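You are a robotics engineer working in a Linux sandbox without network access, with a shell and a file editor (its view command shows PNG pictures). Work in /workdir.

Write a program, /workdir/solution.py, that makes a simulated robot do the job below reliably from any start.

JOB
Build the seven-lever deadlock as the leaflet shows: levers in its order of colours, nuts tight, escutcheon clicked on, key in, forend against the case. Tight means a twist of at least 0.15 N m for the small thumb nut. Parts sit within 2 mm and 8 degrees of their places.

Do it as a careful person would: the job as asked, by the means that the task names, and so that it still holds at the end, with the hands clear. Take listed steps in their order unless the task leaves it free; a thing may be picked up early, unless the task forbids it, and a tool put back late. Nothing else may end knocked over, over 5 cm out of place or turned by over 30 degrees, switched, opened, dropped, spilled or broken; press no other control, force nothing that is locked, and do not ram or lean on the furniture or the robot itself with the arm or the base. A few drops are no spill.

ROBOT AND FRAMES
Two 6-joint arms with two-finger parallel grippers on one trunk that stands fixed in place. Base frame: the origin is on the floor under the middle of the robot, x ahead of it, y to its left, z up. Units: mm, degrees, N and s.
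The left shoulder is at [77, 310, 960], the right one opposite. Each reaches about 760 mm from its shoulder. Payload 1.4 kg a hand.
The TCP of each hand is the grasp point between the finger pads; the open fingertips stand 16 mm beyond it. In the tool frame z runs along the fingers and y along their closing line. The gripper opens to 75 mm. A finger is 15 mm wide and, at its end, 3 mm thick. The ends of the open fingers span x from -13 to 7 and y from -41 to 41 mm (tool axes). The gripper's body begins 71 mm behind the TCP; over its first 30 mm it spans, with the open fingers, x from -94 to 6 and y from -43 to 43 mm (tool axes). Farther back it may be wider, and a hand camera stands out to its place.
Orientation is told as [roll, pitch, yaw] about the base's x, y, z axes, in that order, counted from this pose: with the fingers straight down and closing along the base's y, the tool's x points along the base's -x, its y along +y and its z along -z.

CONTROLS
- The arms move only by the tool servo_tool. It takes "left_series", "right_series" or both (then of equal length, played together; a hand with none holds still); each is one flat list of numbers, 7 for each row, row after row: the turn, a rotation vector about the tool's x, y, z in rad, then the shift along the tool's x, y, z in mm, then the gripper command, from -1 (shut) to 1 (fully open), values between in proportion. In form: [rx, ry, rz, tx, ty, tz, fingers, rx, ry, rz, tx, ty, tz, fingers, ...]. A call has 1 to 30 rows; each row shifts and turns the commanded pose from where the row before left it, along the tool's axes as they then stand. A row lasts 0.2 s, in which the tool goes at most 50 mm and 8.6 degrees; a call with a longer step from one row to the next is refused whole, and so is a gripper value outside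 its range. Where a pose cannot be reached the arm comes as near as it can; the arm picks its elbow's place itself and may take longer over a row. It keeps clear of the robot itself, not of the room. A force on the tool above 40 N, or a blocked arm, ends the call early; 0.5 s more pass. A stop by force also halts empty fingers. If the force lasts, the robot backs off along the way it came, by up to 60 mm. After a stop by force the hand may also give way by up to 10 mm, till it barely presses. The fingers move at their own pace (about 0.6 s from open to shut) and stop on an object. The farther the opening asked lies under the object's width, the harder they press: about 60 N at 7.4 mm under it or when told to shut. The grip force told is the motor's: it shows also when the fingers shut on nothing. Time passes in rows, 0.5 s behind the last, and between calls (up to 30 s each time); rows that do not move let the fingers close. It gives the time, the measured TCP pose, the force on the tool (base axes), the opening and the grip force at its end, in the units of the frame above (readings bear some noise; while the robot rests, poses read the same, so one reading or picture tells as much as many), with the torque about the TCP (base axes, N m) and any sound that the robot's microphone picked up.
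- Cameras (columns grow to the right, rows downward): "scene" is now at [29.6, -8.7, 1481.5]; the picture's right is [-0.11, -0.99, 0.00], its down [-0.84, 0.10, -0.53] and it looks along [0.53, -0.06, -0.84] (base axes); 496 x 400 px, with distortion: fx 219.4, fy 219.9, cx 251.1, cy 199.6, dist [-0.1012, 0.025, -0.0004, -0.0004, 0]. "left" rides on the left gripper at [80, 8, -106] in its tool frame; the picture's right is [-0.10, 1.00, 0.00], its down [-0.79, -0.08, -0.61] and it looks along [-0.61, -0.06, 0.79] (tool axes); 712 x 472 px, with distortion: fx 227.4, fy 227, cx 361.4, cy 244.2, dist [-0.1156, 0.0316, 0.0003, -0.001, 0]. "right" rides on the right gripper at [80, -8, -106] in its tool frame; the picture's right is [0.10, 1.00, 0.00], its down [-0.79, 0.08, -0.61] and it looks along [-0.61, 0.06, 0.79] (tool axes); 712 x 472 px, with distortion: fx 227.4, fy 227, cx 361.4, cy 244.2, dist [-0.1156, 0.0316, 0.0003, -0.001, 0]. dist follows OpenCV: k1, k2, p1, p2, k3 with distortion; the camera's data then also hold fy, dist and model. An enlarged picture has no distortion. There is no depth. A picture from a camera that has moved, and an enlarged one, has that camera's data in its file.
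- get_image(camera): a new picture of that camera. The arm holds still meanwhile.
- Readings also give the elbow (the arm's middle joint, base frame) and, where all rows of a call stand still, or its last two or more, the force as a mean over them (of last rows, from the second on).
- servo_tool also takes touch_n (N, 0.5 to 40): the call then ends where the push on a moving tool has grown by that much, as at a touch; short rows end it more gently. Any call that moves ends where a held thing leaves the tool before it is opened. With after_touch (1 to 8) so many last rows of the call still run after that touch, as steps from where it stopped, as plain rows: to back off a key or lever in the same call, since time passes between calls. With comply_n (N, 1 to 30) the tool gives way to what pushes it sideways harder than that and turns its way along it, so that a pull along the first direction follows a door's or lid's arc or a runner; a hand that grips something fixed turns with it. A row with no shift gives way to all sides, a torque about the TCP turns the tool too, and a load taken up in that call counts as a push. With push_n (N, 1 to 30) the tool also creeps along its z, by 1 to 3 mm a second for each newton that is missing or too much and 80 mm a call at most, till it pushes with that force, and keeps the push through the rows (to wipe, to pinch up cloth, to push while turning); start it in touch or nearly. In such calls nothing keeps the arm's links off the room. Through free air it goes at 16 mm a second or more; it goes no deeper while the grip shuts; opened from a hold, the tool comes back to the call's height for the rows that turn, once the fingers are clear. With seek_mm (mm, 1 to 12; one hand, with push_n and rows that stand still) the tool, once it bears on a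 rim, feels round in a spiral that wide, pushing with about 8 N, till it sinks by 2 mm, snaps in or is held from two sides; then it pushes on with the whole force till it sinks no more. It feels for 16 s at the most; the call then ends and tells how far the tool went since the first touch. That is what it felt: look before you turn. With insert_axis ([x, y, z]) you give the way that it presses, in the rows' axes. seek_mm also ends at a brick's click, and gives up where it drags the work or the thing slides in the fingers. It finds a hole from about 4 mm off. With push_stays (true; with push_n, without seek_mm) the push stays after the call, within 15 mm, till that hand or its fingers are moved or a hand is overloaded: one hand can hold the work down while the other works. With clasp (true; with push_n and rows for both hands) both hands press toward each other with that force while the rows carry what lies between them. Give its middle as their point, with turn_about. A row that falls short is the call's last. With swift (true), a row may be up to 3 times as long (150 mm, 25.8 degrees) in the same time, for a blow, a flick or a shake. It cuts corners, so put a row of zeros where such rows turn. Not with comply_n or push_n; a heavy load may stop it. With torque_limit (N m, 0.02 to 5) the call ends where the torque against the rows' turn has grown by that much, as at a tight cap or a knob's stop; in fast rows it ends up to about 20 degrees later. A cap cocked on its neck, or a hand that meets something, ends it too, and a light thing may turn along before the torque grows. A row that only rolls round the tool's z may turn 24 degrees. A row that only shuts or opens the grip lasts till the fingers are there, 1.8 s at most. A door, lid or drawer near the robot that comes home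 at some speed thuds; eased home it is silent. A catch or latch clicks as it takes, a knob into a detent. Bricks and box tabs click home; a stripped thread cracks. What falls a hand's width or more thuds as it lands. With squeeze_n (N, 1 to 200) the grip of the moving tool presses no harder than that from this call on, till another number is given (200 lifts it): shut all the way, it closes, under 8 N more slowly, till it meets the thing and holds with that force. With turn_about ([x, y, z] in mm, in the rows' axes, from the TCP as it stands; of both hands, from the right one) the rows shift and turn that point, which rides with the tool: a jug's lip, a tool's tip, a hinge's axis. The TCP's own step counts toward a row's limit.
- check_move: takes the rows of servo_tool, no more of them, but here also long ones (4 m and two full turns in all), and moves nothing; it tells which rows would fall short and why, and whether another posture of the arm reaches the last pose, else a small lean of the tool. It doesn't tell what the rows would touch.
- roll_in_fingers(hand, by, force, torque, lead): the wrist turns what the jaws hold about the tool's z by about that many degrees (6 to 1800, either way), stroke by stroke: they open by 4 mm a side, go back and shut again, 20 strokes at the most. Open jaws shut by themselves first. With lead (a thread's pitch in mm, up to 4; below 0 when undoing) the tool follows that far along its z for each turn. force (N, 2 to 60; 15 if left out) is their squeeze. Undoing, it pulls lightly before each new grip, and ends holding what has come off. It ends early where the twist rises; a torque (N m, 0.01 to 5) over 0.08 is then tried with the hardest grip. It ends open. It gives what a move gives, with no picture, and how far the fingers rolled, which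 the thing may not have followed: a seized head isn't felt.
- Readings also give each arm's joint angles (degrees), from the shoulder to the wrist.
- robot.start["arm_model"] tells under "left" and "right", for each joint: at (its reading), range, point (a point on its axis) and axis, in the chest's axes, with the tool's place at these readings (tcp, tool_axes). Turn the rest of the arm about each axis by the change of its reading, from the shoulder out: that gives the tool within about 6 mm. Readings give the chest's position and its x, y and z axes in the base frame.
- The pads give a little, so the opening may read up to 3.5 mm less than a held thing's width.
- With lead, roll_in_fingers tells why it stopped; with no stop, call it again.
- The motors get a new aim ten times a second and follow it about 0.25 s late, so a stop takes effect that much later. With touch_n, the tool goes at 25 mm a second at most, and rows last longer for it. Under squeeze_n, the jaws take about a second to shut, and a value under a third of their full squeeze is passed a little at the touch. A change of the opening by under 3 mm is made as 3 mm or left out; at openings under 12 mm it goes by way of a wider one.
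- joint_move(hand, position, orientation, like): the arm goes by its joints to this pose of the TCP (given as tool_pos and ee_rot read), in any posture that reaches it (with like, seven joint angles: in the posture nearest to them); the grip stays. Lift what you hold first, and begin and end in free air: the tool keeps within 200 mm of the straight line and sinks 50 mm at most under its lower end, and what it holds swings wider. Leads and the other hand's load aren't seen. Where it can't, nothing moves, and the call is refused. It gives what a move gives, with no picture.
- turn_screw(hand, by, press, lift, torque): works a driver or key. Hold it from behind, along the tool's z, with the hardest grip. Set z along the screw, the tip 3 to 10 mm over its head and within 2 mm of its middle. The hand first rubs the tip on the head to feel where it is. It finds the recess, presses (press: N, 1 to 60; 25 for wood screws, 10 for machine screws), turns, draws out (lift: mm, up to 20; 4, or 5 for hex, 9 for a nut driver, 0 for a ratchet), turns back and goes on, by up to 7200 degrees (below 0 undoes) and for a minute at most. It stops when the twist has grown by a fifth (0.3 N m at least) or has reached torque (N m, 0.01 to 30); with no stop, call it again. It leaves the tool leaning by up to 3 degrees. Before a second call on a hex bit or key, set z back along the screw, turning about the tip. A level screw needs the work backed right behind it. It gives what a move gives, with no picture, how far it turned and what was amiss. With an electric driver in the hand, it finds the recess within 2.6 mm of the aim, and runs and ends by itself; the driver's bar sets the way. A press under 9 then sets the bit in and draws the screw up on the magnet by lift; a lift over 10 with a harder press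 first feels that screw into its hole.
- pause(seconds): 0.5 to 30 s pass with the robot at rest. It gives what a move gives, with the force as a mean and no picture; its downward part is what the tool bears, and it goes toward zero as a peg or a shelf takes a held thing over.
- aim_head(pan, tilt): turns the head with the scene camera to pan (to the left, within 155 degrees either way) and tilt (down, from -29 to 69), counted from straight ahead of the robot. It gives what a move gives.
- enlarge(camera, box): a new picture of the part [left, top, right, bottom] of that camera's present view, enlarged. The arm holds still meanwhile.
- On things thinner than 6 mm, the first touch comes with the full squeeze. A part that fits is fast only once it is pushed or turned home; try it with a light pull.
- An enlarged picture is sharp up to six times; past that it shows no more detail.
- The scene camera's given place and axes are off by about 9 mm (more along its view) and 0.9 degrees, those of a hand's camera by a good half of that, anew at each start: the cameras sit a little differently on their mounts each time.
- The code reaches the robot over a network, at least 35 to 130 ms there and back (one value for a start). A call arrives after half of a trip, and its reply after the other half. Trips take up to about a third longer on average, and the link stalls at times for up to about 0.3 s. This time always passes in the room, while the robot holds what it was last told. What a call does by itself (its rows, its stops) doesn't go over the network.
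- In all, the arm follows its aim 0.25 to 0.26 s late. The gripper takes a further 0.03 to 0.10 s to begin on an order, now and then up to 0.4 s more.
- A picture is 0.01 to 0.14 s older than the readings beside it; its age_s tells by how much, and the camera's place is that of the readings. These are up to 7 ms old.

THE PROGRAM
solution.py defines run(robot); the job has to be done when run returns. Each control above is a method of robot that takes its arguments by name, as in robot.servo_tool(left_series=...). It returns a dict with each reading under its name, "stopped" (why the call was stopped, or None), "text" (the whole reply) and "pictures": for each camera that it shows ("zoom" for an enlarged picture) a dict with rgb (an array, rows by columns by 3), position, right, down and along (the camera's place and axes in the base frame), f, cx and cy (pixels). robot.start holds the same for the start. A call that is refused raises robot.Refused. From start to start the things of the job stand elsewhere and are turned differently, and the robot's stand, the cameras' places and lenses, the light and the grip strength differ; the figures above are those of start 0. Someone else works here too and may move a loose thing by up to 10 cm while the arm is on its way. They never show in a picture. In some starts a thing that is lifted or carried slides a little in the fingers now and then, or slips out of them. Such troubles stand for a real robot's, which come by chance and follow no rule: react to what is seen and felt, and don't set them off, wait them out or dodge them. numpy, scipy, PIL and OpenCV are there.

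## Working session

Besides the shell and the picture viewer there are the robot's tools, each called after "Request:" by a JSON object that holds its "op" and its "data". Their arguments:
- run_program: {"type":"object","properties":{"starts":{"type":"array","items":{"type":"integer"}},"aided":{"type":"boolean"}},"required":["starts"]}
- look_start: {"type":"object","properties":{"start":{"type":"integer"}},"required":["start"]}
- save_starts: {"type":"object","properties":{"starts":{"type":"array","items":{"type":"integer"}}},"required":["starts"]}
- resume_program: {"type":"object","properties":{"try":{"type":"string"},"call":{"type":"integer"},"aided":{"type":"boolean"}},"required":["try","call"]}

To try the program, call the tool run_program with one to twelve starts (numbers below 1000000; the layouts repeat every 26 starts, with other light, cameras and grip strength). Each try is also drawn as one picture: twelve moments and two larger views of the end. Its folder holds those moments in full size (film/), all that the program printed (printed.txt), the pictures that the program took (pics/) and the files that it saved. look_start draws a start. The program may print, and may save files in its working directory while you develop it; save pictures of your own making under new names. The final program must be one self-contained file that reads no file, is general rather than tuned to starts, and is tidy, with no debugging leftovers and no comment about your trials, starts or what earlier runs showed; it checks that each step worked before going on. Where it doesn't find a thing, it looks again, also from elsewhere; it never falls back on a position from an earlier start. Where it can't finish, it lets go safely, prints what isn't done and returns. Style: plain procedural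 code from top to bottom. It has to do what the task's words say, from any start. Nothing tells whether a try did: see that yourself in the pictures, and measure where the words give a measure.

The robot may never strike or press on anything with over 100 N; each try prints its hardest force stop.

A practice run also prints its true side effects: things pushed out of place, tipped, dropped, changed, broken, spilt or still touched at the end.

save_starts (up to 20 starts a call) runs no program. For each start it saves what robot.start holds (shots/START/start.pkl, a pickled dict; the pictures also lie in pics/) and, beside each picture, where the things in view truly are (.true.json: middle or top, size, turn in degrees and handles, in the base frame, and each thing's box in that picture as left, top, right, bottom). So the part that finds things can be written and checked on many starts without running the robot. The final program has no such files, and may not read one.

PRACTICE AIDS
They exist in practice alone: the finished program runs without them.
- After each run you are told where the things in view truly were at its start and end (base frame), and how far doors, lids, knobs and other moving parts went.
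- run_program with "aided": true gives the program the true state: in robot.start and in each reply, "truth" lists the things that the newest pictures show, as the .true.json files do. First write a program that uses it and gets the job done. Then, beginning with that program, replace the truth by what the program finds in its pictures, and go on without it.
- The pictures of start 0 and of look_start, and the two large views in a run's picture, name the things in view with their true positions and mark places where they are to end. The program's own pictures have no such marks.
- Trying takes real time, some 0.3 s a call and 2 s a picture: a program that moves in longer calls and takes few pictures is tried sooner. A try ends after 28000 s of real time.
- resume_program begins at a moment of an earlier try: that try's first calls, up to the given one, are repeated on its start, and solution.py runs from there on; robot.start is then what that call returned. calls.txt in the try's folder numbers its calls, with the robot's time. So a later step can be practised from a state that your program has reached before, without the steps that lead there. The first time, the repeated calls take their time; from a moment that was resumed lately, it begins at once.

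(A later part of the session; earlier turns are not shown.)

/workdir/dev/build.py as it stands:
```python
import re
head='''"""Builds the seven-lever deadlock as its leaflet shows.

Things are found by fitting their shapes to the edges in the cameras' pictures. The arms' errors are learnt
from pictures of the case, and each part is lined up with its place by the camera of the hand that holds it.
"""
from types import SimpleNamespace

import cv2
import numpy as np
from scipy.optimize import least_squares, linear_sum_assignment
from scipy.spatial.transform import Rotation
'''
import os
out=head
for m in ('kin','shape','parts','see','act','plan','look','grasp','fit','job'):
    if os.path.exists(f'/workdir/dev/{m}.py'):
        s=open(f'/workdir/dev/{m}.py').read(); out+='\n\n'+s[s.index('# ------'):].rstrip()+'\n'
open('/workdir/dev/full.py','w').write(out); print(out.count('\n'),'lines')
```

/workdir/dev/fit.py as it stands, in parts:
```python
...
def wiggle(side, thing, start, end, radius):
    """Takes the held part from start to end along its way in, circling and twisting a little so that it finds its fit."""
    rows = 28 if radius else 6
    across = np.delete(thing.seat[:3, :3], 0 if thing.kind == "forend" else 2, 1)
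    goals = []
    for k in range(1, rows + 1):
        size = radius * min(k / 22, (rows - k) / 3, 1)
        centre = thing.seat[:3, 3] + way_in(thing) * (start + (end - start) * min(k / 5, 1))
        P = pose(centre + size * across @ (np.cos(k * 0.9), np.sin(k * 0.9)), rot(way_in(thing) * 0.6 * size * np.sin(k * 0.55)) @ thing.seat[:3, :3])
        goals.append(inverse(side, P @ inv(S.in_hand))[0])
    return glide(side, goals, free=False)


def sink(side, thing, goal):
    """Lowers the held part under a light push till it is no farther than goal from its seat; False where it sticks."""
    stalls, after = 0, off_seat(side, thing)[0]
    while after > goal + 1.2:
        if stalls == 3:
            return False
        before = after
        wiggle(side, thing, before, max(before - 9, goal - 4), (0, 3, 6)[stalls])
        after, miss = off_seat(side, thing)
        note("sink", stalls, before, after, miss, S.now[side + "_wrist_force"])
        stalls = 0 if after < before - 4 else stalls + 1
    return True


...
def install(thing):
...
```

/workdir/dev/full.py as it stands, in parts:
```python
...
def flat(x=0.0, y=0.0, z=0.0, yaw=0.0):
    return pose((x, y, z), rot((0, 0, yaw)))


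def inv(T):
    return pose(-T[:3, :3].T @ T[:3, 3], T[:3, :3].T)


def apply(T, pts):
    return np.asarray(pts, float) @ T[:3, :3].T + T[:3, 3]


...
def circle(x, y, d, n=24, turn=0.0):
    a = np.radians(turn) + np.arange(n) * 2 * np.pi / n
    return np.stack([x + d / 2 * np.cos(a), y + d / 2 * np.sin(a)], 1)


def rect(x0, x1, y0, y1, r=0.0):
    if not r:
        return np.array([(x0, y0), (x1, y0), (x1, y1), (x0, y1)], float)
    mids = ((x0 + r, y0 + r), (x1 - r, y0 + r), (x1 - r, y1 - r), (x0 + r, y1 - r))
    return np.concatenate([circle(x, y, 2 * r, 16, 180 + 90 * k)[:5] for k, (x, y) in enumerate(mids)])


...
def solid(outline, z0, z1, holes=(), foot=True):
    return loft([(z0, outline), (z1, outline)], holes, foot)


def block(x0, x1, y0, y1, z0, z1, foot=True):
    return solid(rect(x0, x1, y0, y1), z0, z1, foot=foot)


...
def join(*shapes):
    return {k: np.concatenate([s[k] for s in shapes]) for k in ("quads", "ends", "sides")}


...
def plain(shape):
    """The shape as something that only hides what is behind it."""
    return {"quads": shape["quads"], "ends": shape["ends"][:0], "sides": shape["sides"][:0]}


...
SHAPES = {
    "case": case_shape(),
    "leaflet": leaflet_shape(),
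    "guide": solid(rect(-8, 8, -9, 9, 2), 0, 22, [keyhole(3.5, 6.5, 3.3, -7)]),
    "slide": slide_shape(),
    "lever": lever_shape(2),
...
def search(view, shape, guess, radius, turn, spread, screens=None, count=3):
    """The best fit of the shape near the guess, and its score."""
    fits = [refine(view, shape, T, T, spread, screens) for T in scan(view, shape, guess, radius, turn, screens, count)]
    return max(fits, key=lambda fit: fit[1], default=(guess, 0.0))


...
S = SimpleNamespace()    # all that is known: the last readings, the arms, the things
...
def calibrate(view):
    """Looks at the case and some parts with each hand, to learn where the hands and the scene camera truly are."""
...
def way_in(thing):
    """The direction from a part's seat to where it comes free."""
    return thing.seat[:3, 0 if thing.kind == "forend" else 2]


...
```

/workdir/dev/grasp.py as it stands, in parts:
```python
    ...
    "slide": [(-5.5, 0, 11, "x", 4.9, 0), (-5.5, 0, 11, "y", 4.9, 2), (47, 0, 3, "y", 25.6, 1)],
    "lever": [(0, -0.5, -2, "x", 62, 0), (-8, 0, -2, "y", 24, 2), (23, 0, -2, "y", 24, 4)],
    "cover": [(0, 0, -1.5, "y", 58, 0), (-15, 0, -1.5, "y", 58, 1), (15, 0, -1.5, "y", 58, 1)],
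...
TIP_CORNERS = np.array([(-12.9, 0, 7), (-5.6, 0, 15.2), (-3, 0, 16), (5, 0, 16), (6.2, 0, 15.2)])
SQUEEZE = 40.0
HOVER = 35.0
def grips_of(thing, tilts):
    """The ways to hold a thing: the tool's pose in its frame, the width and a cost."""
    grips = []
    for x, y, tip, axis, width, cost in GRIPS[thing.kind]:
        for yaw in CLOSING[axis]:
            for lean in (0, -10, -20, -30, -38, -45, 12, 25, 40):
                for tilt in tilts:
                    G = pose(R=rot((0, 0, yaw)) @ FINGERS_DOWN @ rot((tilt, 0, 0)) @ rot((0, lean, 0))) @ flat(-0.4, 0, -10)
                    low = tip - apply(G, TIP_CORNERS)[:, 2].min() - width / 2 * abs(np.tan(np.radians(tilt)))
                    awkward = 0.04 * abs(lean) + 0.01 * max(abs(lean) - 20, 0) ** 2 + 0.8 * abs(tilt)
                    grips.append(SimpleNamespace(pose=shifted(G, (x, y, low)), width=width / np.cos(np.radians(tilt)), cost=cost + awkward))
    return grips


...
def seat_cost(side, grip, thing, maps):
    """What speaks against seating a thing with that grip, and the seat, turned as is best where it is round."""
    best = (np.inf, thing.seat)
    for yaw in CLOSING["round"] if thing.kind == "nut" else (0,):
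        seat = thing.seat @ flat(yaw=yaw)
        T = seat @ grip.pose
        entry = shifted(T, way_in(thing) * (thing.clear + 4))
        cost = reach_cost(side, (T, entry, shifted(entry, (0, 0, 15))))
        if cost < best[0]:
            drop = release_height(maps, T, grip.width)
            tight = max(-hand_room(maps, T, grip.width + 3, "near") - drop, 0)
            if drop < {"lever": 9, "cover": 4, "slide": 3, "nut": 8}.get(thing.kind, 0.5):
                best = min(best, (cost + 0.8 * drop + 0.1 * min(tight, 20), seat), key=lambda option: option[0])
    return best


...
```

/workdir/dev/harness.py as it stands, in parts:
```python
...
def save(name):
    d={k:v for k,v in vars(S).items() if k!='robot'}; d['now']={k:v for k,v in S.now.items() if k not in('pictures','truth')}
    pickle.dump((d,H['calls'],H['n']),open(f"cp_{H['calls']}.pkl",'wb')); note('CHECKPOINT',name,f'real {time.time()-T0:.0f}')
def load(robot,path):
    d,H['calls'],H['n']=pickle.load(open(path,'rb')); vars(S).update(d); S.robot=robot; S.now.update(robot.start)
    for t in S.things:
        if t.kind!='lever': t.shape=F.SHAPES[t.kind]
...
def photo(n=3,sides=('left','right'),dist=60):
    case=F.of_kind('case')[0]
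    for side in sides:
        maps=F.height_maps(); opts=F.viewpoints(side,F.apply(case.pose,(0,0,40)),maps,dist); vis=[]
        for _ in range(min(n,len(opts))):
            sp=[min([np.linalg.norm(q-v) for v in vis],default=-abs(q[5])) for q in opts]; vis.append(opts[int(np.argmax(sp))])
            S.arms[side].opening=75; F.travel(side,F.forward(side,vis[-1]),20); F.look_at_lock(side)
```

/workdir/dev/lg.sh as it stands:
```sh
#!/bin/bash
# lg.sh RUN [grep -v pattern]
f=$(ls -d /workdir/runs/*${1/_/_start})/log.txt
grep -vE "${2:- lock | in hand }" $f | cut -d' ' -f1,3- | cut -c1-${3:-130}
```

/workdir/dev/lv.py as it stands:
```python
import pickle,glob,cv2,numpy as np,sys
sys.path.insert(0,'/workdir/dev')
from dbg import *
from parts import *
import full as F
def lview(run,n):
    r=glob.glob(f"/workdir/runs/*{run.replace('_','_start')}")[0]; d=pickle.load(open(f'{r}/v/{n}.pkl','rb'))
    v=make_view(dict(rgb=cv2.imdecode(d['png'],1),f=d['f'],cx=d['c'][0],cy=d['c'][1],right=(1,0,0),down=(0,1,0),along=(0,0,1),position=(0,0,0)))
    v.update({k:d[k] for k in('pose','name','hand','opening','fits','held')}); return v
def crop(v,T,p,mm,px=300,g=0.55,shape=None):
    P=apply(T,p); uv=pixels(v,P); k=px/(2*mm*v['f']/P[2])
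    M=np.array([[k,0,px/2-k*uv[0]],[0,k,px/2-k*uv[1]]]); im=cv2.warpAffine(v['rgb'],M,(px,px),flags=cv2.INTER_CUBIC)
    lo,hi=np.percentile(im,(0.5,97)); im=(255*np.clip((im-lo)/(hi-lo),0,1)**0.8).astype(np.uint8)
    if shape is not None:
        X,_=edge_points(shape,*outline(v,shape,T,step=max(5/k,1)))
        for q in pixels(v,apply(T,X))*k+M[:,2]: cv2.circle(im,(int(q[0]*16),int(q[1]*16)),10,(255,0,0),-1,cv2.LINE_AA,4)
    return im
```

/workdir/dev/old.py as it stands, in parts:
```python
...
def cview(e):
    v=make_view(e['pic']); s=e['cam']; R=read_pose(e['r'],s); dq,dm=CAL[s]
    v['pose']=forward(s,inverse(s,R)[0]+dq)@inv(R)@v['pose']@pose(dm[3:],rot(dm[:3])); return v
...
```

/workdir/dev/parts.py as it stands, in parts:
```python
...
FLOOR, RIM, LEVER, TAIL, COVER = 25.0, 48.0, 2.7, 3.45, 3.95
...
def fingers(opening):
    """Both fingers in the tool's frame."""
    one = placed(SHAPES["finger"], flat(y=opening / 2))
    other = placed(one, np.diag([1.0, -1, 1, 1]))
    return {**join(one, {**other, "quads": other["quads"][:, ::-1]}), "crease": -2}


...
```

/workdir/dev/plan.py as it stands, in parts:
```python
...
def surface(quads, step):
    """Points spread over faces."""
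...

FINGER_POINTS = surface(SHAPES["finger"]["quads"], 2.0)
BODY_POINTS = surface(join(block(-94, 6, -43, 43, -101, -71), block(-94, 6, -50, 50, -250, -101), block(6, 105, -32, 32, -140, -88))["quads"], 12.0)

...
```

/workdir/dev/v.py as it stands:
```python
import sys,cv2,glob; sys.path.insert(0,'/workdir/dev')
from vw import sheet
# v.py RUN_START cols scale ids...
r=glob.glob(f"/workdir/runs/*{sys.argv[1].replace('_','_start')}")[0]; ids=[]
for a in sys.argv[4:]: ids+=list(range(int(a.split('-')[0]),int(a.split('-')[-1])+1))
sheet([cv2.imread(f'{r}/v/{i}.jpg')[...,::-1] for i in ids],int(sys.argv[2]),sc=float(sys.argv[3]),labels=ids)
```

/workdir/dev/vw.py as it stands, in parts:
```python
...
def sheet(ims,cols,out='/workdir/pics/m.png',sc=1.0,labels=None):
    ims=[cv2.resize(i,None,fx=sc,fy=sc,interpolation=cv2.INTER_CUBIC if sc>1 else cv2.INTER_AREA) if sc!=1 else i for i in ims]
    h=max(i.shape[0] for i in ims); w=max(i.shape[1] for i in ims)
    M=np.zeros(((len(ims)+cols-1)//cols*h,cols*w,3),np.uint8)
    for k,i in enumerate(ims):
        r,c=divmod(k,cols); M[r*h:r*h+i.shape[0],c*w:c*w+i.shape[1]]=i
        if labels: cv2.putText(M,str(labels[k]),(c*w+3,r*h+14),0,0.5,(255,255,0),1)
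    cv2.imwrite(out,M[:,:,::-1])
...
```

View /workdir/pics/m.png

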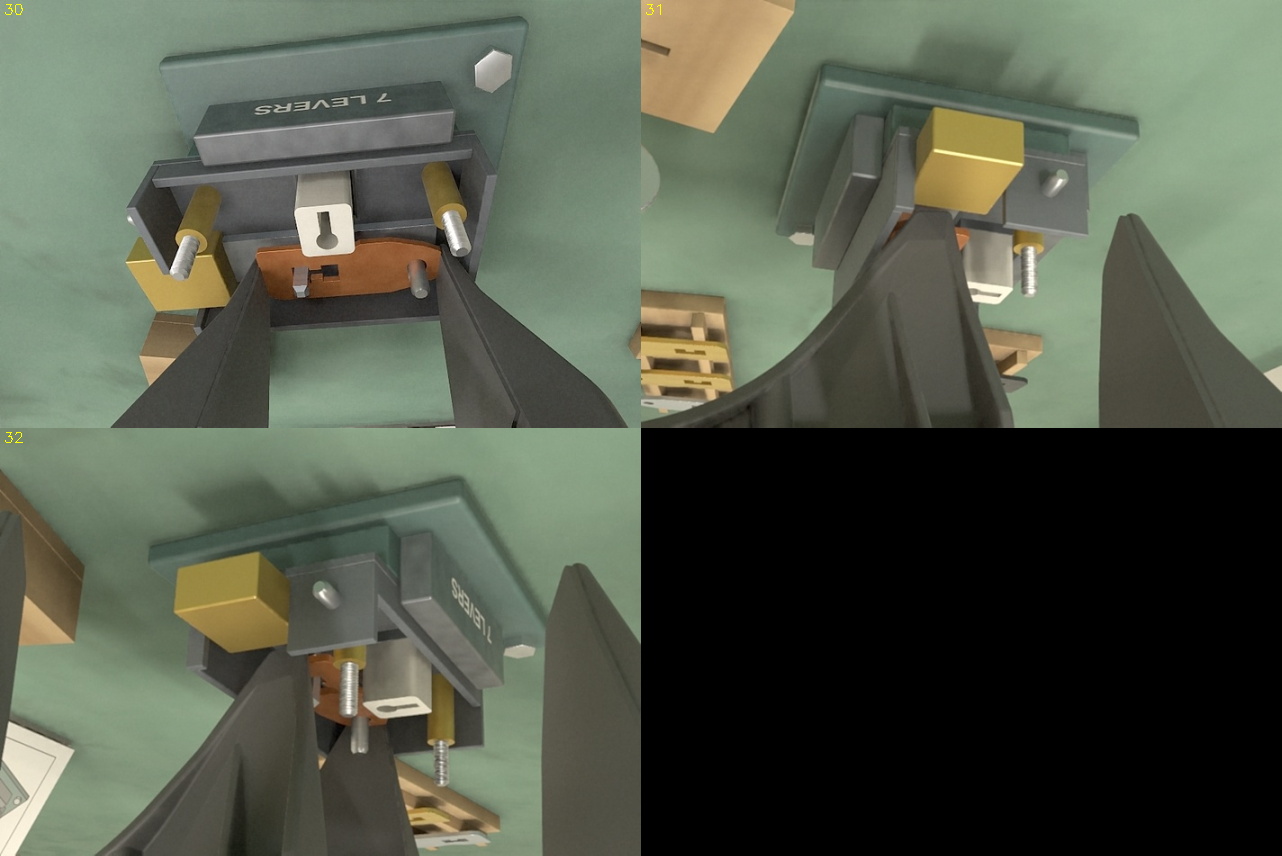

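```bash
cd /workdir/dev; python3 - <<'E'
s=open('plan.py').read()
s=s.replace('FINGER_POINTS = surface(SHAPES["finger"]["quads"], 2.0)','FINGER_POINTS = surface(SHAPES["finger"]["quads"], 2.0)\nFINGER_POINTS[:, 0] -= 2.0 * (FINGER_POINTS[:, 0] < -6)')
open('plan.py','w').write(s)
s=open('grasp.py').read()
s=s.replace('"lever": [(0, -0.5, -2, "x", 62, 0),','"lever": [(0, -2.5, -2, "x", 62, 0),')
s=s.replace('''if drop < {"lever": 9, "cover": 4, "slide": 3, "nut": 8}.get(thing.kind, 0.5):''','''if drop < DROP.get(thing.kind, 0.5):''')
s=s.replace('SQUEEZE = 40.0','DROP = {"lever": 9.0, "cover": 4.0, "slide": 3.0, "nut": 8.0}    # how far above its seat a part may be let go\nSQUEEZE = 40.0')
s=s.replace("(0, -10, -20, -30, -38, -45, 12, 25, 40)","(0, -10, -17, -24, -31, -38, -45, 12, 25, 40)")
open('grasp.py','w').write(s)
s=open('fit.py').read()
s=s.replace('''        if stalls == 3:
            return False
''','''        if stalls and after < min(goal + 3.5, DROP.get(thing.kind, 0)):
            break
        if stalls == 3:
            return False
''')
open('fit.py','w').write(s)
E
python3 build.py; cat > ../solution.py <<'E'
import sys; sys.path.insert(0,'/workdir/dev')
from harness import *
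@guard
def run(robot):
    load(robot,'/workdir/runs/017_start4/cp_97.pkl')
    for t in S.order[2:9]:
        F.install(t); save(t.kind)
    photo(2)
E
```

```text
1436 lines
```

Request:
{"op": "resume_program", "data": {"try": "017_start4", "call": 97}}

```text
start 4: the program ran to its end; ended at 313 s after 51 calls; force stops 0; side effects: lev lever0 is still touched; picture: runs/019_start4/film.png
truly, at the start (base frame, mm): deadlock slide middle [294.0, 26.0, 751.0], turned 102.0 degrees; key guide middle [452.0, -313.0, 751.0], turned 174.0 degrees; deadlock lever middle [365.0, 241.0, 759.0], turned 179.0 degrees; deadlock lever middle [513.0, 305.0, 759.0], turned -177.0 degrees; deadlock lever middle [371.0, 357.0, 759.0], turned 178.0 degrees; deadlock lever middle [526.0, 190.0, 759.0], turned -172.0 degrees; deadlock lever middle [362.0, 183.0, 759.0], turned 174.0 degrees; deadlock lever middle [368.0, 299.0, 759.0], turned 178.0 degrees; deadlock lever middle [520.0, 247.0, 759.0], turned -172.0 degrees; deadlock cover middle [344.0, -174.0, 760.0], turned -121.0 degrees; deadlock key middle [538.0, -81.0, 781.0], turned -104.0 degrees; deadlock forend middle [547.0, -292.0, 763.0], turned -98.0 degrees; small thumb nut middle [262.0, -148.0, 745.0], turned -124.0 degrees; small thumb nut middle [476.0, -383.0, 745.0], turned -64.0 degrees; keyhole escutcheon middle [373.0, -308.0, 746.0], turned -67.0 degrees; cover rest middle [344.0, -174.0, 749.0], turned -121.0 degrees
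truly, at the end (base frame, mm): deadlock slide middle [445.0, -16.0, 776.0], turned -90.0 degrees; key guide middle [420.0, -1.0, 776.0], turned -90.0 degrees; deadlock lever middle [445.0, 4.0, 795.0], turned -90.0 degrees; deadlock lever middle [513.0, 305.0, 759.0], turned -177.0 degrees; deadlock lever middle [371.0, 357.0, 759.0], turned 178.0 degrees; deadlock lever middle [526.0, 190.0, 759.0], turned -172.0 degrees; deadlock lever middle [362.0, 183.0, 759.0], turned 174.0 degrees; deadlock lever middle [368.0, 299.0, 759.0], turned 178.0 degrees; deadlock lever middle [520.0, 247.0, 759.0], turned -172.0 degrees; deadlock cover middle [344.0, -174.0, 760.0], turned -121.0 degrees; deadlock key middle [538.0, -81.0, 781.0], turned -104.0 degrees; deadlock forend middle [547.0, -292.0, 763.0], turned -98.0 degrees; small thumb nut middle [262.0, -148.0, 745.0], turned -124.0 degrees; small thumb nut middle [476.0, -383.0, 745.0], turned -64.0 degrees; keyhole escutcheon middle [373.0, -308.0, 746.0], turned -67.0 degrees; key stand middle [535.0, -80.0, 754.0], turned -104.0 degrees
Traceback (most recent call last):
  File "/workdir/dev/harness.py", line 61, in run
    try: f(robot)
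         ~^^^^^^^
  File "solution.py", line 7, in run
    F.install(t); save(t.kind)
    ~~~~~~~~~^^^
  File "/workdir/dev/full.py", line 1390, in install
    return put_in(plan.side, thing, plan.grip.width)
  File "/workdir/dev/full.py", line 1376, in put_in
    raise Stuck("does not go in")
full.Stuck: does not go in
```

```bash
cd /workdir; dev/lg.sh 19_4 ' lock | in hand |gripped|peck 0|CHECK' | head -100
```

```text
97 v29 plan lever left [-0.0 -3.8 14.6|-122.0 122.0 10.7] 10.00 0.40 4.50 75 None
101 v30 locate lever (0.73) [0.3 1.6 -2.9|-0.2 0.1 -0.2]
105 v30 at grip [-0.2 0.9 0.3|-0.1 0.1 0.2]
115 v34 peck 1 -0.46 [0.1 -1.3 22.5|-0.1 0.1 0.3] [ 1.6 -0.1  1.9] (1.20 -0.50 3.50)
117 v35 peck 2 -5.45 [0.3 0.9 17.5|0.3 0.1 0.2] [1.  0.2 1.9] (-2.10 0.80 -0.10)
118 v35 sink 0 17.50 16.72 0.75 (2.10 -1.20 5.10)
119 v35 sink 1 16.72 16.75 1.18 (-1.50 0.80 2.90)
120 v35 sink 2 16.75 16.41 1.81 (-2.30 0.70 4.40)
126 v38 peck 1 -4.74 [0.4 0.7 18.2|0.2 0.1 -0.0] [1.4 0.6 1.8] (0.10 0.10 0.20)
127 v38 sink 0 18.21 16.34 0.82 (0.90 -0.60 4.90)
128 v38 sink 1 16.34 16.39 1.10 (-2.40 2.00 0.90)
129 v38 sink 2 16.39 16.41 1.55 (0.00 0.20 3.80)
135 v41 peck 1 -2.55 [-0.2 0.5 20.4|0.2 -0.1 0.1] [1.5 1.  1.3] (0.50 -0.80 0.00)
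136 v41 sink 0 20.40 16.80 1.44 (0.10 -0.20 3.70)
137 v41 sink 1 16.80 17.22 0.96 (3.40 -2.90 3.50)
138 v41 sink 2 17.22 16.68 2.00 (-2.60 2.80 2.80)
144 v44 peck 1 -4.15 [0.4 0.4 18.8|0.3 0.1 -0.3] [1.1 0.7 1. ] (-0.80 0.10 0.50)
145 v44 sink 0 18.80 16.09 2.09 (-0.60 1.20 5.00)
146 v44 sink 1 16.09 16.31 1.26 (-2.70 0.40 2.90)
147 v44 sink 2 16.31 16.64 2.70 (3.30 -1.40 2.30)
Traceback recent call last):
 File "/workdir/dev/harness.py", line 61, in run
   try: f(robot)
        ~^^^^^^^
 File "solution.py", line 7, in run
   F.install(t); save(t.kind)
   ~~~~~~~~~^^^
 File "/workdir/dev/full.py", line 1390, in install
   return put_in(plan.side, thing, plan.grip.width)
 File "/workdir/dev/full.py", line 1376, in put_in
   raise Stuck("does not go in")
full.Stuck: not go in
```

```bash
cd /workdir; python3 dev/v.py 19_4 2 0.9 33 34 35 44; grep -E " lock | in hand " runs/019_start4/log.txt | head -12 | cut -d' ' -f1,3-
```

```text
108 v31 in hand lever 0.66 [-0.1 -0.3 -0.3|-0.0 0.1 0.2]
111 v32 lock 0.62 [0.6 0.1 0.5|-0.2 -0.0 -0.0]
111 v32 in hand lever 0.77 [-0.0 -0.4 0.3|-0.1 0.0 -0.1]
113 v33 lock 0.66 [-1.4 0.7 0.2|-0.4 -0.1 0.3]
113 v33 in hand lever 0.78 [0.0 0.1 -0.1|0.2 0.1 0.0]
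115 v34 lock 0.65 [0.2 0.0 -0.2|-0.1 0.0 -0.0]
115 v34 in hand lever 0.77 [-0.0 -0.0 -0.0|0.1 0.0 0.1]
117 v35 lock 0.66 [-0.1 -0.1 -0.3|-0.1 0.1 0.0]
117 v35 in hand lever 0.81 [-0.0 0.2 -0.2|0.2 0.0 0.0]
122 v36 lock 0.61 [0.4 0.2 0.6|-0.0 -0.1 -0.0]
122 v36 in hand lever 0.77 [0.0 -0.1 0.1|-0.2 0.1 0.1]
124 v37 lock 0.63 [-0.2 -0.1 -0.2|0.0 0.0 -0.0]
```

View /workdir/pics/m.png

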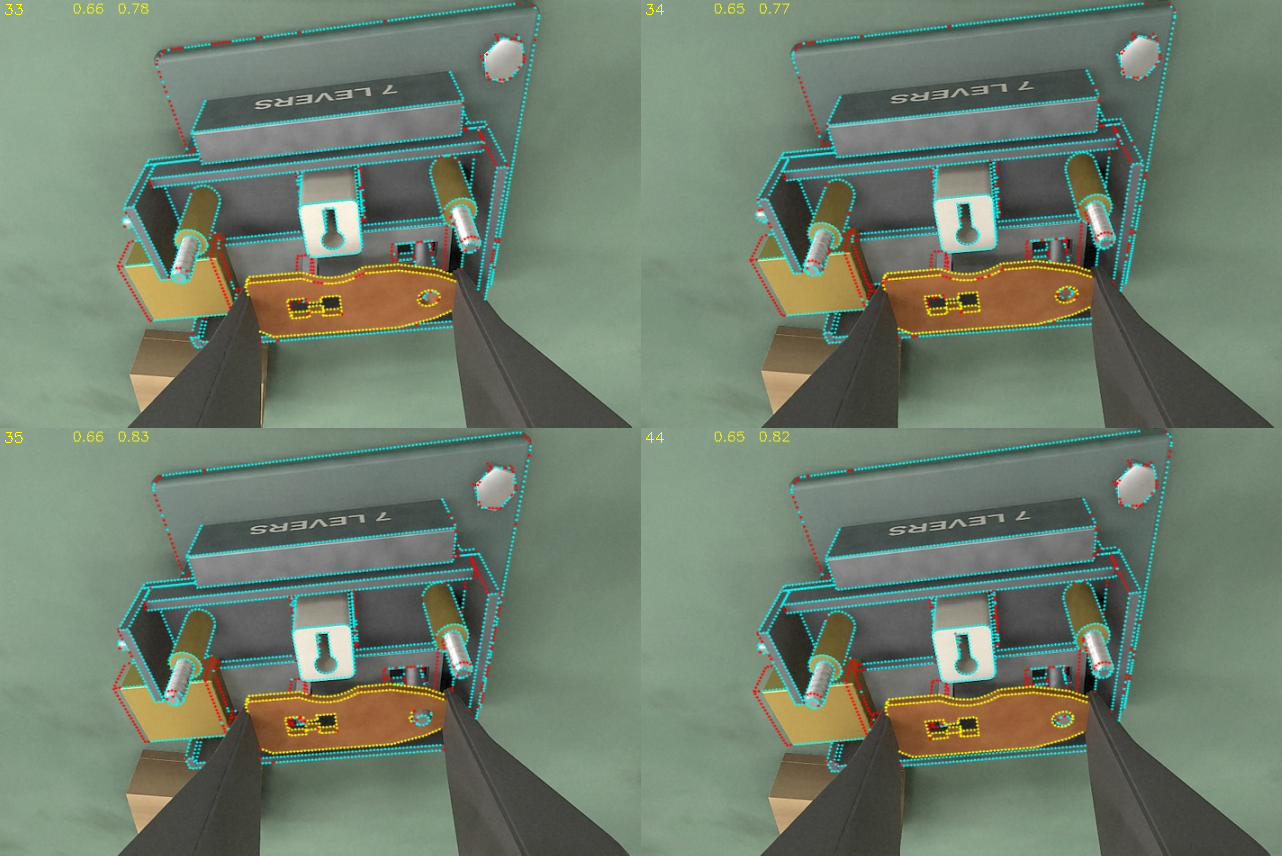

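```bash
cd /workdir/dev; cat > c7.py <<'E'
from lv import *
for run,ns in (('17_4',(28,29,32,33,34,36)),('19_4',(32,33,34,35,36,44))):
    for n in ns:
        v=lview(run,n); T=v['fits'][0][1]; g=T@flat(13.5,10,FLOOR)
        scr=np.concatenate([apply(T,SHAPES['case']['quads']),apply(inv(v['pose'])@v['hand'],fingers(v['opening'])['quads'])]+([apply(v['fits'][1][1],SHAPES['lever']['quads'])] if v['held']=='lever' else []))
        P,s=search(v,SHAPES['slide'],g,5,0,(.3,.3,1,3,1,.3),scr); print(run,n,(inv(g)@P)[:3,3],round(s,2))
E
python3 c7.py; head -5 ../runs/019_start4/glide.txt | sed 's/  */ /g'; grep -E "^(9[2-9]|100) " ../runs/017_start4/glide.txt | sed 's/  */ /g'
```

```text
17_4 28 [-7.04  1.78  0.  ] 0.32
17_4 29 [ 0.21 -0.2   0.11] 0.88
17_4 32 [ 0.16 -0.06  0.  ] 0.75
17_4 33 [ 0.18 -0.06  0.  ] 0.72
17_4 34 [ 0.15 -0.04  0.  ] 0.7
17_4 36 [ 0.1  -0.16  0.03] 0.71
19_4 32 [-2.    0.14 -0.06] 0.73
19_4 33 [-1.93  0.24 -0.04] 0.68
19_4 34 [-1.94  0.26 -0.02] 0.68
19_4 35 [-1.96  0.26 -0.01] 0.69
19_4 36 [-2.18  0.44 -0.02] 0.71
19_4 44 [-2.4   0.36 -0.04] 0.69
99 r 34 F want [ -57.64 -37.31 10.36 32.26 11.32 -147.81] err [-0.10 -0.24 -0.06 0.26 -0.27 -0.36] lag [-0.01 -0.32 0.15 0.10 0.25 -0.13] mm [-0.60 0.60 1.30] f [ 2.00 -1.00 1.00]
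100 l 22 F want [ 47.85 17.67 18.89 -38.83 -10.08 -42.20] err [-0.27 0.27 -0.06 -0.05 -0.15 -0.01] lag [ 0.28 0.07 0.45 -0.41 -0.15 -0.16] mm [ 0.10 1.00 -1.20] f [-1.00 -0.00 1.00]
102 l 4 F want [ 0.56 3.14 1.87 -5.20 0.16 0.19] err [-0.22 0.05 0.06 -0.16 0.08 0.19] lag [ 0.34 0.18 0.35 -0.29 0.04 0.16] mm [ 0.20 1.40 -0.50] f [-3.00 -0.00 0.00]
103 l 6 F want [ 0.22 2.15 0.76 -2.87 -0.08 -0.19] err [-0.04 0.08 -0.03 0.36 -0.20 -0.31] lag [ 0.25 0.14 0.42 -0.74 -0.07 0.06] mm [-1.40 -0.00 -0.30] f [-1.00 0.00 2.00]
107 l 6 F want [ 0.00 -2.50 -0.95 3.46 0.00 0.00] err [-0.05 -0.08 -0.01 0.08 0.00 0.06] lag [ 0.09 -0.53 -0.07 -0.02 -0.02 0.20] mm [-0.00 0.30 0.40] f [ 0.00 -0.00 -1.00]
92 r 6 C want [-0.11 0.62 0.50 -1.35 0.01 0.16] err [-0.06 -0.46 -0.16 0.70 -0.07 -0.01] lag [-0.10 0.60 0.16 -0.89 0.03 -0.00] mm [-0.10 -0.40 3.90] f [-0.00 0.00 2.00]
93 r 2 C want [ 0.00 0.00 0.00 0.00 0.00 0.00] err [ 0.11 -0.03 0.02 0.00 0.00 0.01] lag [-0.28 0.17 -0.02 -0.19 -0.04 -0.02] mm [-0.50 0.70 0.10] f [-4.00 -1.00 1.00]
95 r 9 F want [-0.02 -3.35 -1.67 5.00 0.00 0.08] err [-0.13 -0.14 -0.25 -0.11 -0.04 -0.12] lag [-0.04 -0.48 -0.40 0.43 0.00 0.11] mm [ 2.50 0.10 2.30] f [ 3.00 1.00 -1.00]
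99 r 34 F want [ -57.74 -37.22 10.24 32.26 11.22 -147.82] err [-0.16 -0.27 -0.02 0.18 -0.33 -0.41] lag [ 0.04 -0.29 0.12 0.18 0.31 -0.07] mm [-0.50 0.40 1.20] f [ 0.00 -1.00 0.00]
100 l 22 F want [ 48.20 17.73 18.78 -38.84 -10.07 -41.85] err [-0.10 0.29 0.36 -0.35 0.01 -0.06] lag [ 0.12 0.06 0.03 -0.11 -0.31 -0.11] mm [-1.60 1.00 -2.70] f [-2.00 1.00 1.00]
```

```bash
cd /workdir/dev; python3 - <<'E'
s=open('fit.py').read()
s=s.replace('''    goals = []
    for k in range(1, rows + 1):''','''    stop = thing.seat[:3, 0] * 3.0 * (thing.kind == "slide")
    goals = []
    for k in range(1, rows + 1):''')
s=s.replace("centre = thing.seat[:3, 3] + way_in(thing)","centre = thing.seat[:3, 3] + stop + way_in(thing)")
open('fit.py','w').write(s)
E
python3 build.py; cat > ../solution.py <<'E'
import sys; sys.path.insert(0,'/workdir/dev')
from harness import *
@guard
def run(robot):
    load(robot,'/workdir/runs/017_start4/cp_75.pkl')
    for k,t in enumerate(S.order[1:10]):
        F.install(t); save(t.kind)
        if k in(3,7,8): photo(2); save('photo')
E
```

```text
1437 lines
```

Request:
{"op": "resume_program", "data": {"try": "017_start4", "call": 75}}

```text
start 4: the program ran to its end; ended at 640 s after 230 calls; force stops 0; side effects: none; picture: runs/020_start4/film.png
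truly, at the start (base frame, mm): deadlock slide middle [294.0, 26.0, 751.0], turned 102.0 degrees; key guide middle [452.0, -313.0, 751.0], turned 174.0 degrees; deadlock lever middle [365.0, 241.0, 759.0], turned 179.0 degrees; deadlock lever middle [513.0, 305.0, 759.0], turned -177.0 degrees; deadlock lever middle [371.0, 357.0, 759.0], turned 178.0 degrees; deadlock lever middle [526.0, 190.0, 759.0], turned -172.0 degrees; deadlock lever middle [362.0, 183.0, 759.0], turned 174.0 degrees; deadlock lever middle [368.0, 299.0, 759.0], turned 178.0 degrees; deadlock lever middle [520.0, 247.0, 759.0], turned -172.0 degrees; deadlock cover middle [344.0, -174.0, 760.0], turned -121.0 degrees; deadlock key middle [538.0, -81.0, 781.0], turned -104.0 degrees; deadlock forend middle [547.0, -292.0, 763.0], turned -98.0 degrees; small thumb nut middle [262.0, -148.0, 745.0], turned -124.0 degrees; small thumb nut middle [476.0, -383.0, 745.0], turned -64.0 degrees; keyhole escutcheon middle [373.0, -308.0, 746.0], turned -67.0 degrees; cover rest middle [344.0, -174.0, 749.0], turned -121.0 degrees
truly, at the end (base frame, mm): deadlock slide middle [445.0, -19.0, 776.0], turned -90.0 degrees; key guide middle [420.0, -1.0, 776.0], turned -90.0 degrees; deadlock lever middle [445.0, 4.0, 770.0], turned -88.0 degrees; deadlock lever middle [445.0, 4.0, 783.0], turned -90.0 degrees; deadlock lever middle [445.0, 4.0, 775.0], turned -90.0 degrees; deadlock lever middle [444.0, 4.0, 786.0], turned -92.0 degrees; deadlock lever middle [445.0, 4.0, 780.0], turned -90.0 degrees; deadlock lever middle [445.0, 4.0, 773.0], turned -89.0 degrees; deadlock lever middle [445.0, 4.0, 778.0], turned -90.0 degrees; deadlock cover middle [435.0, -5.0, 790.0], turned -90.0 degrees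; deadlock key middle [538.0, -81.0, 781.0], turned -104.0 degrees; deadlock forend middle [547.0, -292.0, 763.0], turned -98.0 degrees; small thumb nut middle [262.0, -148.0, 745.0], turned -124.0 degrees; small thumb nut middle [476.0, -383.0, 745.0], turned -64.0 degrees; keyhole escutcheon middle [373.0, -308.0, 746.0], turned -67.0 degrees; key stand middle [535.0, -80.0, 754.0], turned -104.0 degrees
```

```bash
cd /workdir; dev/lg.sh 20_4 ' lock | in hand |gripped|peck 0|at grip' 100| head -120
```

```text
75 v23 plan slide right [49.5 0.0 19.3|-0.0 -168.0 -0.0] 12.00 2.46 3.06 43.60 None
77 v24 locate slide (0.73) [1.2 0.0 2.2|0.0 -0.1 0.6]
92 v28 peck 1 -3.25 [0.4 -0.6 23.2|-0.2 -0.5 -0.1] [1.5 1.6 1. ] (-0.30 -1.10 0.90)
93 v28 sink 0 23.15 15.69 0.57 (-0.30 0.50 -0.60)
94 v28 sink 0 15.69 7.58 0.60 (2.20 1.50 -0.80)
95 v28 sink 0 7.58 0.70 0.15 (3.10 1.10 0.20)
95 v28 before release 0 (0.70 0.15)
100 v29 seated slide 0.88 [0.4 -0.4 0.5|-0.2 0.2 0.1]
100 v29 CHECKPOINT slide real 78
100 v29 plan lever left [-0.0 -3.8 14.6|-122.0 122.0 10.7] 10.00 0.40 4.50 75 None
104 v30 locate lever (0.72) [0.2 1.3 -2.8|-0.2 0.0 -0.2]
116 v34 peck 1 -4.70 [0.4 -0.1 18.3|0.1 -0.1 -0.4] [1.  0.8 2.2] (-2.00 1.40 1.00)
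117 v34 sink 0 18.25 7.62 0.84 (-0.90 0.40 0.10)
118 v34 sink 0 7.62 6.63 0.68 (1.70 -0.50 3.00)
118 v34 before release 5.26 (6.63 0.68)
123 v35 seated lever 0.77 [0.3 0.5 0.0|0.4 -0.4 1.1]
123 v35 CHECKPOINT lever real 131
123 v35 plan lever left [-0.0 -3.8 14.6|-122.0 122.0 10.7] 10.00 0.40 2.54 75 None
126 v36 locate lever (0.66) [0.3 0.5 -2.9|-0.2 0.1 1.3]
140 v40 peck 1 -3.88 [-0.1 0.4 16.4|-0.0 0.1 -0.1] [-1.1 -0.9  2.3] (-0.60 -0.30 -0.10)
141 v40 sink 0 16.37 7.42 0.39 (0.10 0.00 -0.30)
142 v40 sink 0 7.42 3.45 0.23 (1.20 -0.60 2.70)
142 v40 before release 1.42 (3.45 0.23)
147 v41 seated lever 0.77 [0.3 0.0 0.0|0.6 0.2 0.0]
147 v41 CHECKPOINT lever real 188
147 v41 plan lever left [-0.0 -3.8 14.6|-122.0 122.0 10.7] 10.00 0.40 2.27 75 None
149 v42 locate lever (0.65) [0.3 0.1 -2.7|-0.2 0.1 1.0]
161 v46 peck 1 -6.19 [0.1 -0.1 11.4|0.4 0.0 -0.1] [ 0.2 -0.4  0.4] (-1.00 0.30 -0.50)
162 v46 sink 0 11.36 3.27 0.33 (0.30 -0.30 0.50)
163 v46 sink 0 3.27 2.95 0.25 (1.80 -1.40 5.20)
163 v46 before release 1.49 (2.95 0.25)
168 v47 seated lever 0.80 [0.3 -0.0 -0.0|0.5 0.1 0.2]
168 v47 CHECKPOINT lever real 251
177 v51 CHECKPOINT photo real 270
177 v51 plan lever left [-0.0 -3.8 14.6|-122.0 122.0 10.7] 10.00 0.40 2.00 75 None
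180 v52 locate lever (0.69) [-0.7 1.8 -1.4|-0.1 0.0 -0.5]
192 v56 peck 1 -6.43 [0.1 0.2 8.4|0.0 0.4 0.1] [ 0.7 -0.9  1.3] (-2.20 1.80 -0.30)
193 v56 sink 0 8.42 3.00 0.56 (2.00 -0.50 2.60)
194 v56 sink 0 3.00 2.87 0.92 (-0.80 0.90 1.60)
194 v56 before release 1.46 (2.87 0.92)
199 v57 seated lever 0.86 [0.3 -0.3 0.0|0.7 0.2 -0.1]
199 v57 CHECKPOINT lever real 330
199 v57 plan lever left [-0.0 -3.8 14.6|-122.0 122.0 10.7] 10.00 0.40 1.66 75 None
201 v58 locate lever (0.60) [-0.1 -1.0 -2.4|-0.2 0.0 0.4]
214 v62 peck 1 -1.39 [0.6 0.1 10.8|-0.0 0.1 -0.2] [-0.7 -0.1  2.3] (-1.60 1.20 -0.20)
216 v63 peck 2 -3.57 [0.1 -0.2 8.6|0.2 0.2 0.3] [-0.4  0.1  2.3] (0.90 -0.20 -0.10)
217 v63 sink 0 8.58 4.76 0.48 (0.10 0.90 0.80)
217 v63 before release 2.54 (4.76 0.48)
222 v64 seated lever 0.76 [0.0 0.1 -0.2|0.2 0.1 -0.1]
222 v64 CHECKPOINT lever real 399
222 v64 plan lever left [-0.0 -3.8 14.6|-122.0 122.0 10.7] 10.00 0.40 1.46 75 None
224 v65 locate lever (0.65) [-0.9 -0.6 -1.8|-0.2 0.1 0.6]
237 v69 peck 1 -6.22 [0.0 0.2 3.2|0.1 0.4 -0.2] [ 0.6 -0.7  1. ] (-2.00 1.30 0.90)
238 v69 sink 0 3.23 2.89 0.48 (-0.30 1.00 3.00)
238 v69 before release 1.61 (2.89 0.48)
243 v70 seated lever 0.84 [-0.1 -0.1 -0.2|0.4 0.3 -0.1]
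243 v70 CHECKPOINT lever real 486
243 v70 plan lever left [-0.0 -3.8 14.6|-122.0 122.0 10.7] 10.00 0.40 1.23 75 None
245 v71 locate lever (0.71) [-1.6 -0.4 -0.8|-0.0 0.1 -0.2]
259 v75 peck 1 -3.38 [-0.2 0.3 3.4|0.3 -0.2 0.0] [ 0.1 -0.5  1.1] (-0.10 -1.90 0.30)
260 v75 sink 0 3.37 1.50 0.36 (-1.20 1.40 4.00)
260 v75 before release 0.51 (1.50 0.36)
265 v76 seated lever 0.84 [0.0 -1.0 -0.3|0.7 0.6 -1.6]
265 v76 CHECKPOINT lever real 568
274 v80 CHECKPOINT photo real 590
274 v80 plan cover right [1.3 -0.0 15.1|-179.3 0.0 15.7] 10.00 0.40 0.47 75 None
276 v81 locate cover (0.55 0.47) [-0.3 0.1 -2.5|0.0 -0.5 0.2]
287 v85 peck 1 -5.53 [-0.1 0.3 9.6|0.1 -0.0 -0.1] [0.4 1.1 0.9] (0.60 0.50 -0.50)
288 v85 sink 0 9.57 5.29 0.85 (0.70 -0.10 3.10)
289 v85 sink 0 5.29 5.39 0.52 (1.10 0.40 3.90)
290 v85 sink 1 5.39 0.44 1.03 (-1.70 -0.50 -0.70)
290 v85 before release 2.22 (0.44 1.03)
295 v86 seated cover 0.60 [-1.1 -0.1 -1.8|-0.0 1.3 -0.3]
295 v86 CHECKPOINT cover real 646
305 v90 CHECKPOINT photo real 672
```

```bash
cd /workdir; python3 dev/v.py 20_4 3 0.66 71 76 78 81 86 88
```

```text
(no output)
```

View /workdir/pics/m.png

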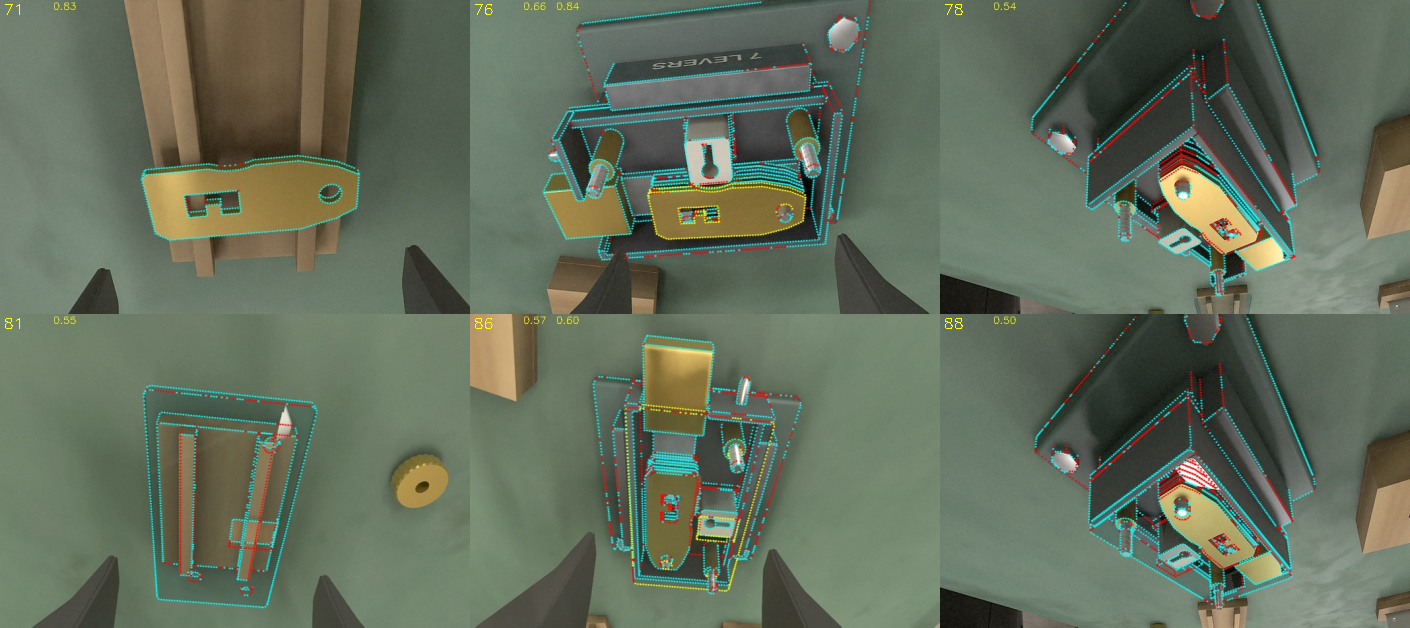

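```bash
cd /workdir/dev; cat > c4.py <<'E'
from lv import *
ims=[]
for n,p in ((81,(0,0,0)),(82,(0,0,0)),(86,(0,0,48)),(87,(0,0,48)),(89,(0,0,48)),(90,(0,0,48))):
    v=lview('20_4',n); T=v['fits'][0][1]; ims.append(crop(v,T,p,60,470))
sheet(ims,3)
E
python3 c4.py
```

```text
(no output)
```

View /workdir/pics/m.png

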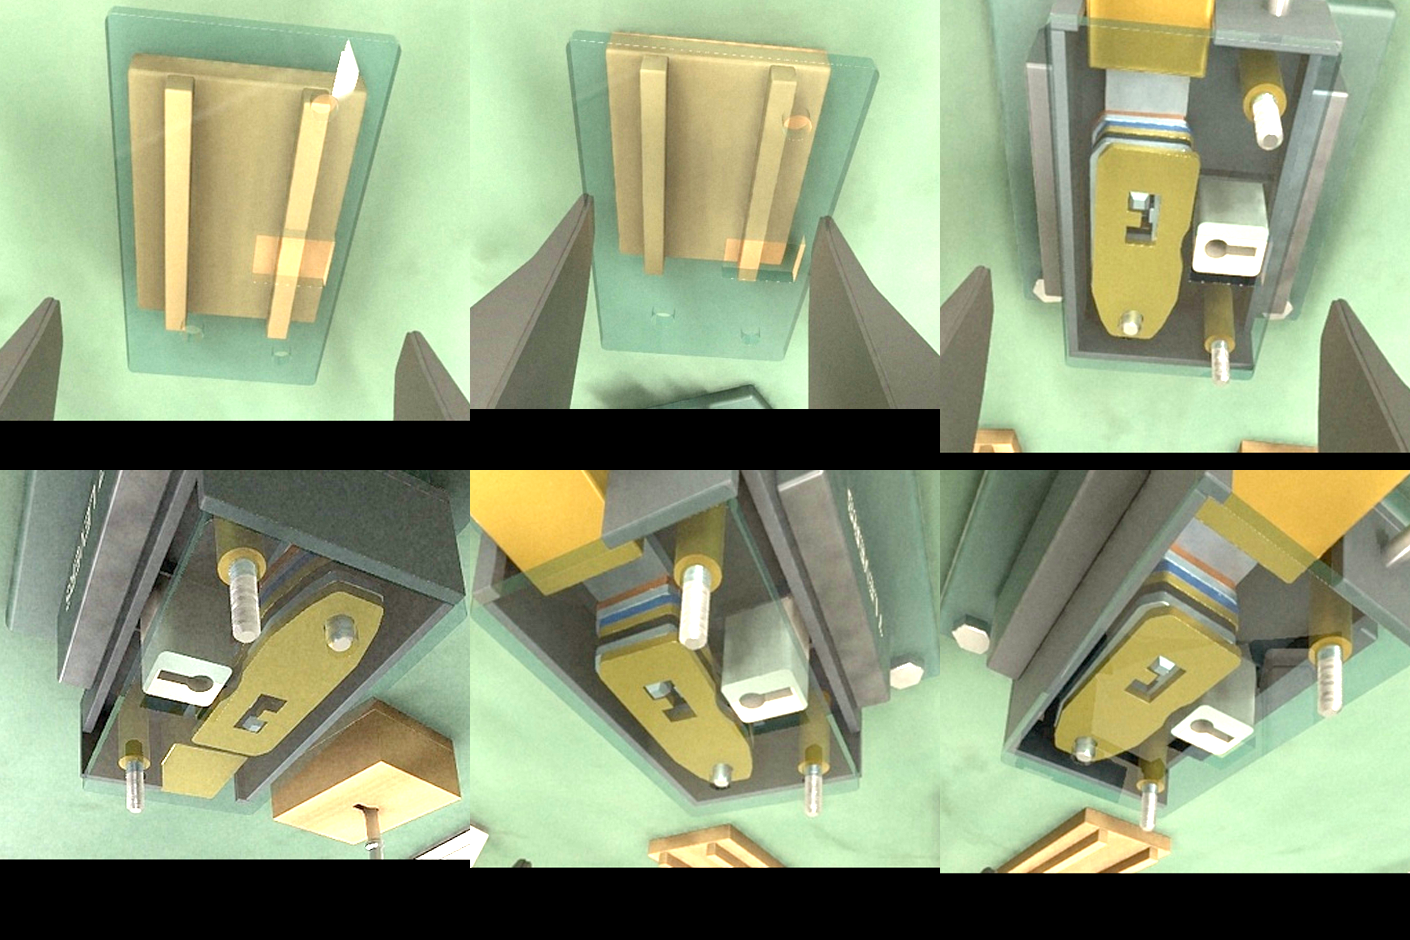

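```bash
cd /workdir/dev; cat old.py; cat > c8.py <<'E'
from old import *
from lv import *
CR=pickle.load(open('crops.pkl','rb'))
def G(p): return type('P',(),p)
def build(p,key):
    g=G(p); x,y=g.x,g.y
    c=solid(rect(-50,50,-29,29,g.r),0,g.t,[circle(g.vx,g.vy,g.vd),rect(x-g.a,x+g.a,y-g.b,y+g.b),circle(g.lx,g.ly,g.d),circle(g.rx,g.ry,g.d)])
    c={**c,'quads':c['quads'][:0]}
    rest=join(block(-g.X,g.X,-g.Y,g.Y,-18,g.Z),block(-g.RX,g.RX,-g.R1,-g.R0,g.Z,0),block(-g.RX,g.RX,g.R0,g.R1,g.Z,0))
    return join(c,rest) if key=='on' else rest if key=='rest' else join(c,plain(block(0,.1,0,.1,-.1,0)))
par=dict(r=2,t=4,vx=-32,vy=10,vd=6.6,x=-4,y=-15,a=7.35,b=9.8,lx=-39,ly=-17,rx=36,ry=-16,d=5.8,X=35,Y=27,Z=-8,RX=35,R0=13,R1=17.5)
obs=[]; v=lview('20_4',81); obs.append([v,v['fits'][0][1],None,'on'])
for i in (24,25,26):
    v=cview(P[i]); obs.append([v,search(v,build(par,'on'),inv(v['pose'])@flat(351,-174,758,-121),8,1,(.5,.5,1,5,5,.7))[0],None,'on'])
v=lview('20_4',82); obs.append([v,v['fits'][0][1],apply(inv(v['pose'])@v['hand'],fingers(v['opening'])['quads']),'c'])
sh=calibrate(build,par,list(par),obs,iters=(8,6,6,4,4,3,2,1.5,1,1),spread=(.4,.4,1,1.5,1.5,.6))
sheet([crop(o[0],o[1],(0,0,0),58,470,shape=sh[o[3]]) for o in obs],3)
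E
python3 c8.py
```

```text
import sys; sys.path.insert(0,'/workdir/dev')
from dbg import *
CAL={'left':([0.32,0.06,-0.3,-1.5,1.81,0.69],[-0.01,-0.37,-0.18,-4.09,-0.63,-0.79]),'right':([-0.14,-0.33,0.46,-2.16,0.61,2.96],[-0.27,-0.52,-0.08,4.25,1.7,5.33])}
def cview(e):
    v=make_view(e['pic']); s=e['cam']; R=read_pose(e['r'],s); dq,dm=CAL[s]
    v['pose']=forward(s,inverse(s,R)[0]+dq)@inv(R)@v['pose']@pose(dm[3:],rot(dm[:3])); return v
P=pics('006_start4');Q=pics('007_start4')
0.7 0.82 0.74 0.68 0.61 
r=1.79(0.2), t=4.11, vx=-32.08, vy=9.72, vd=6.61(0.2), x=-4.10, y=-15.01, a=7.38, b=9.87, lx=-39.10, ly=-17.06, rx=36.03, ry=-16.04, d=5.88, X=34.79, Y=26.84, Z=-8.00, RX=34.92, R0=12.16, R1=17.84
```

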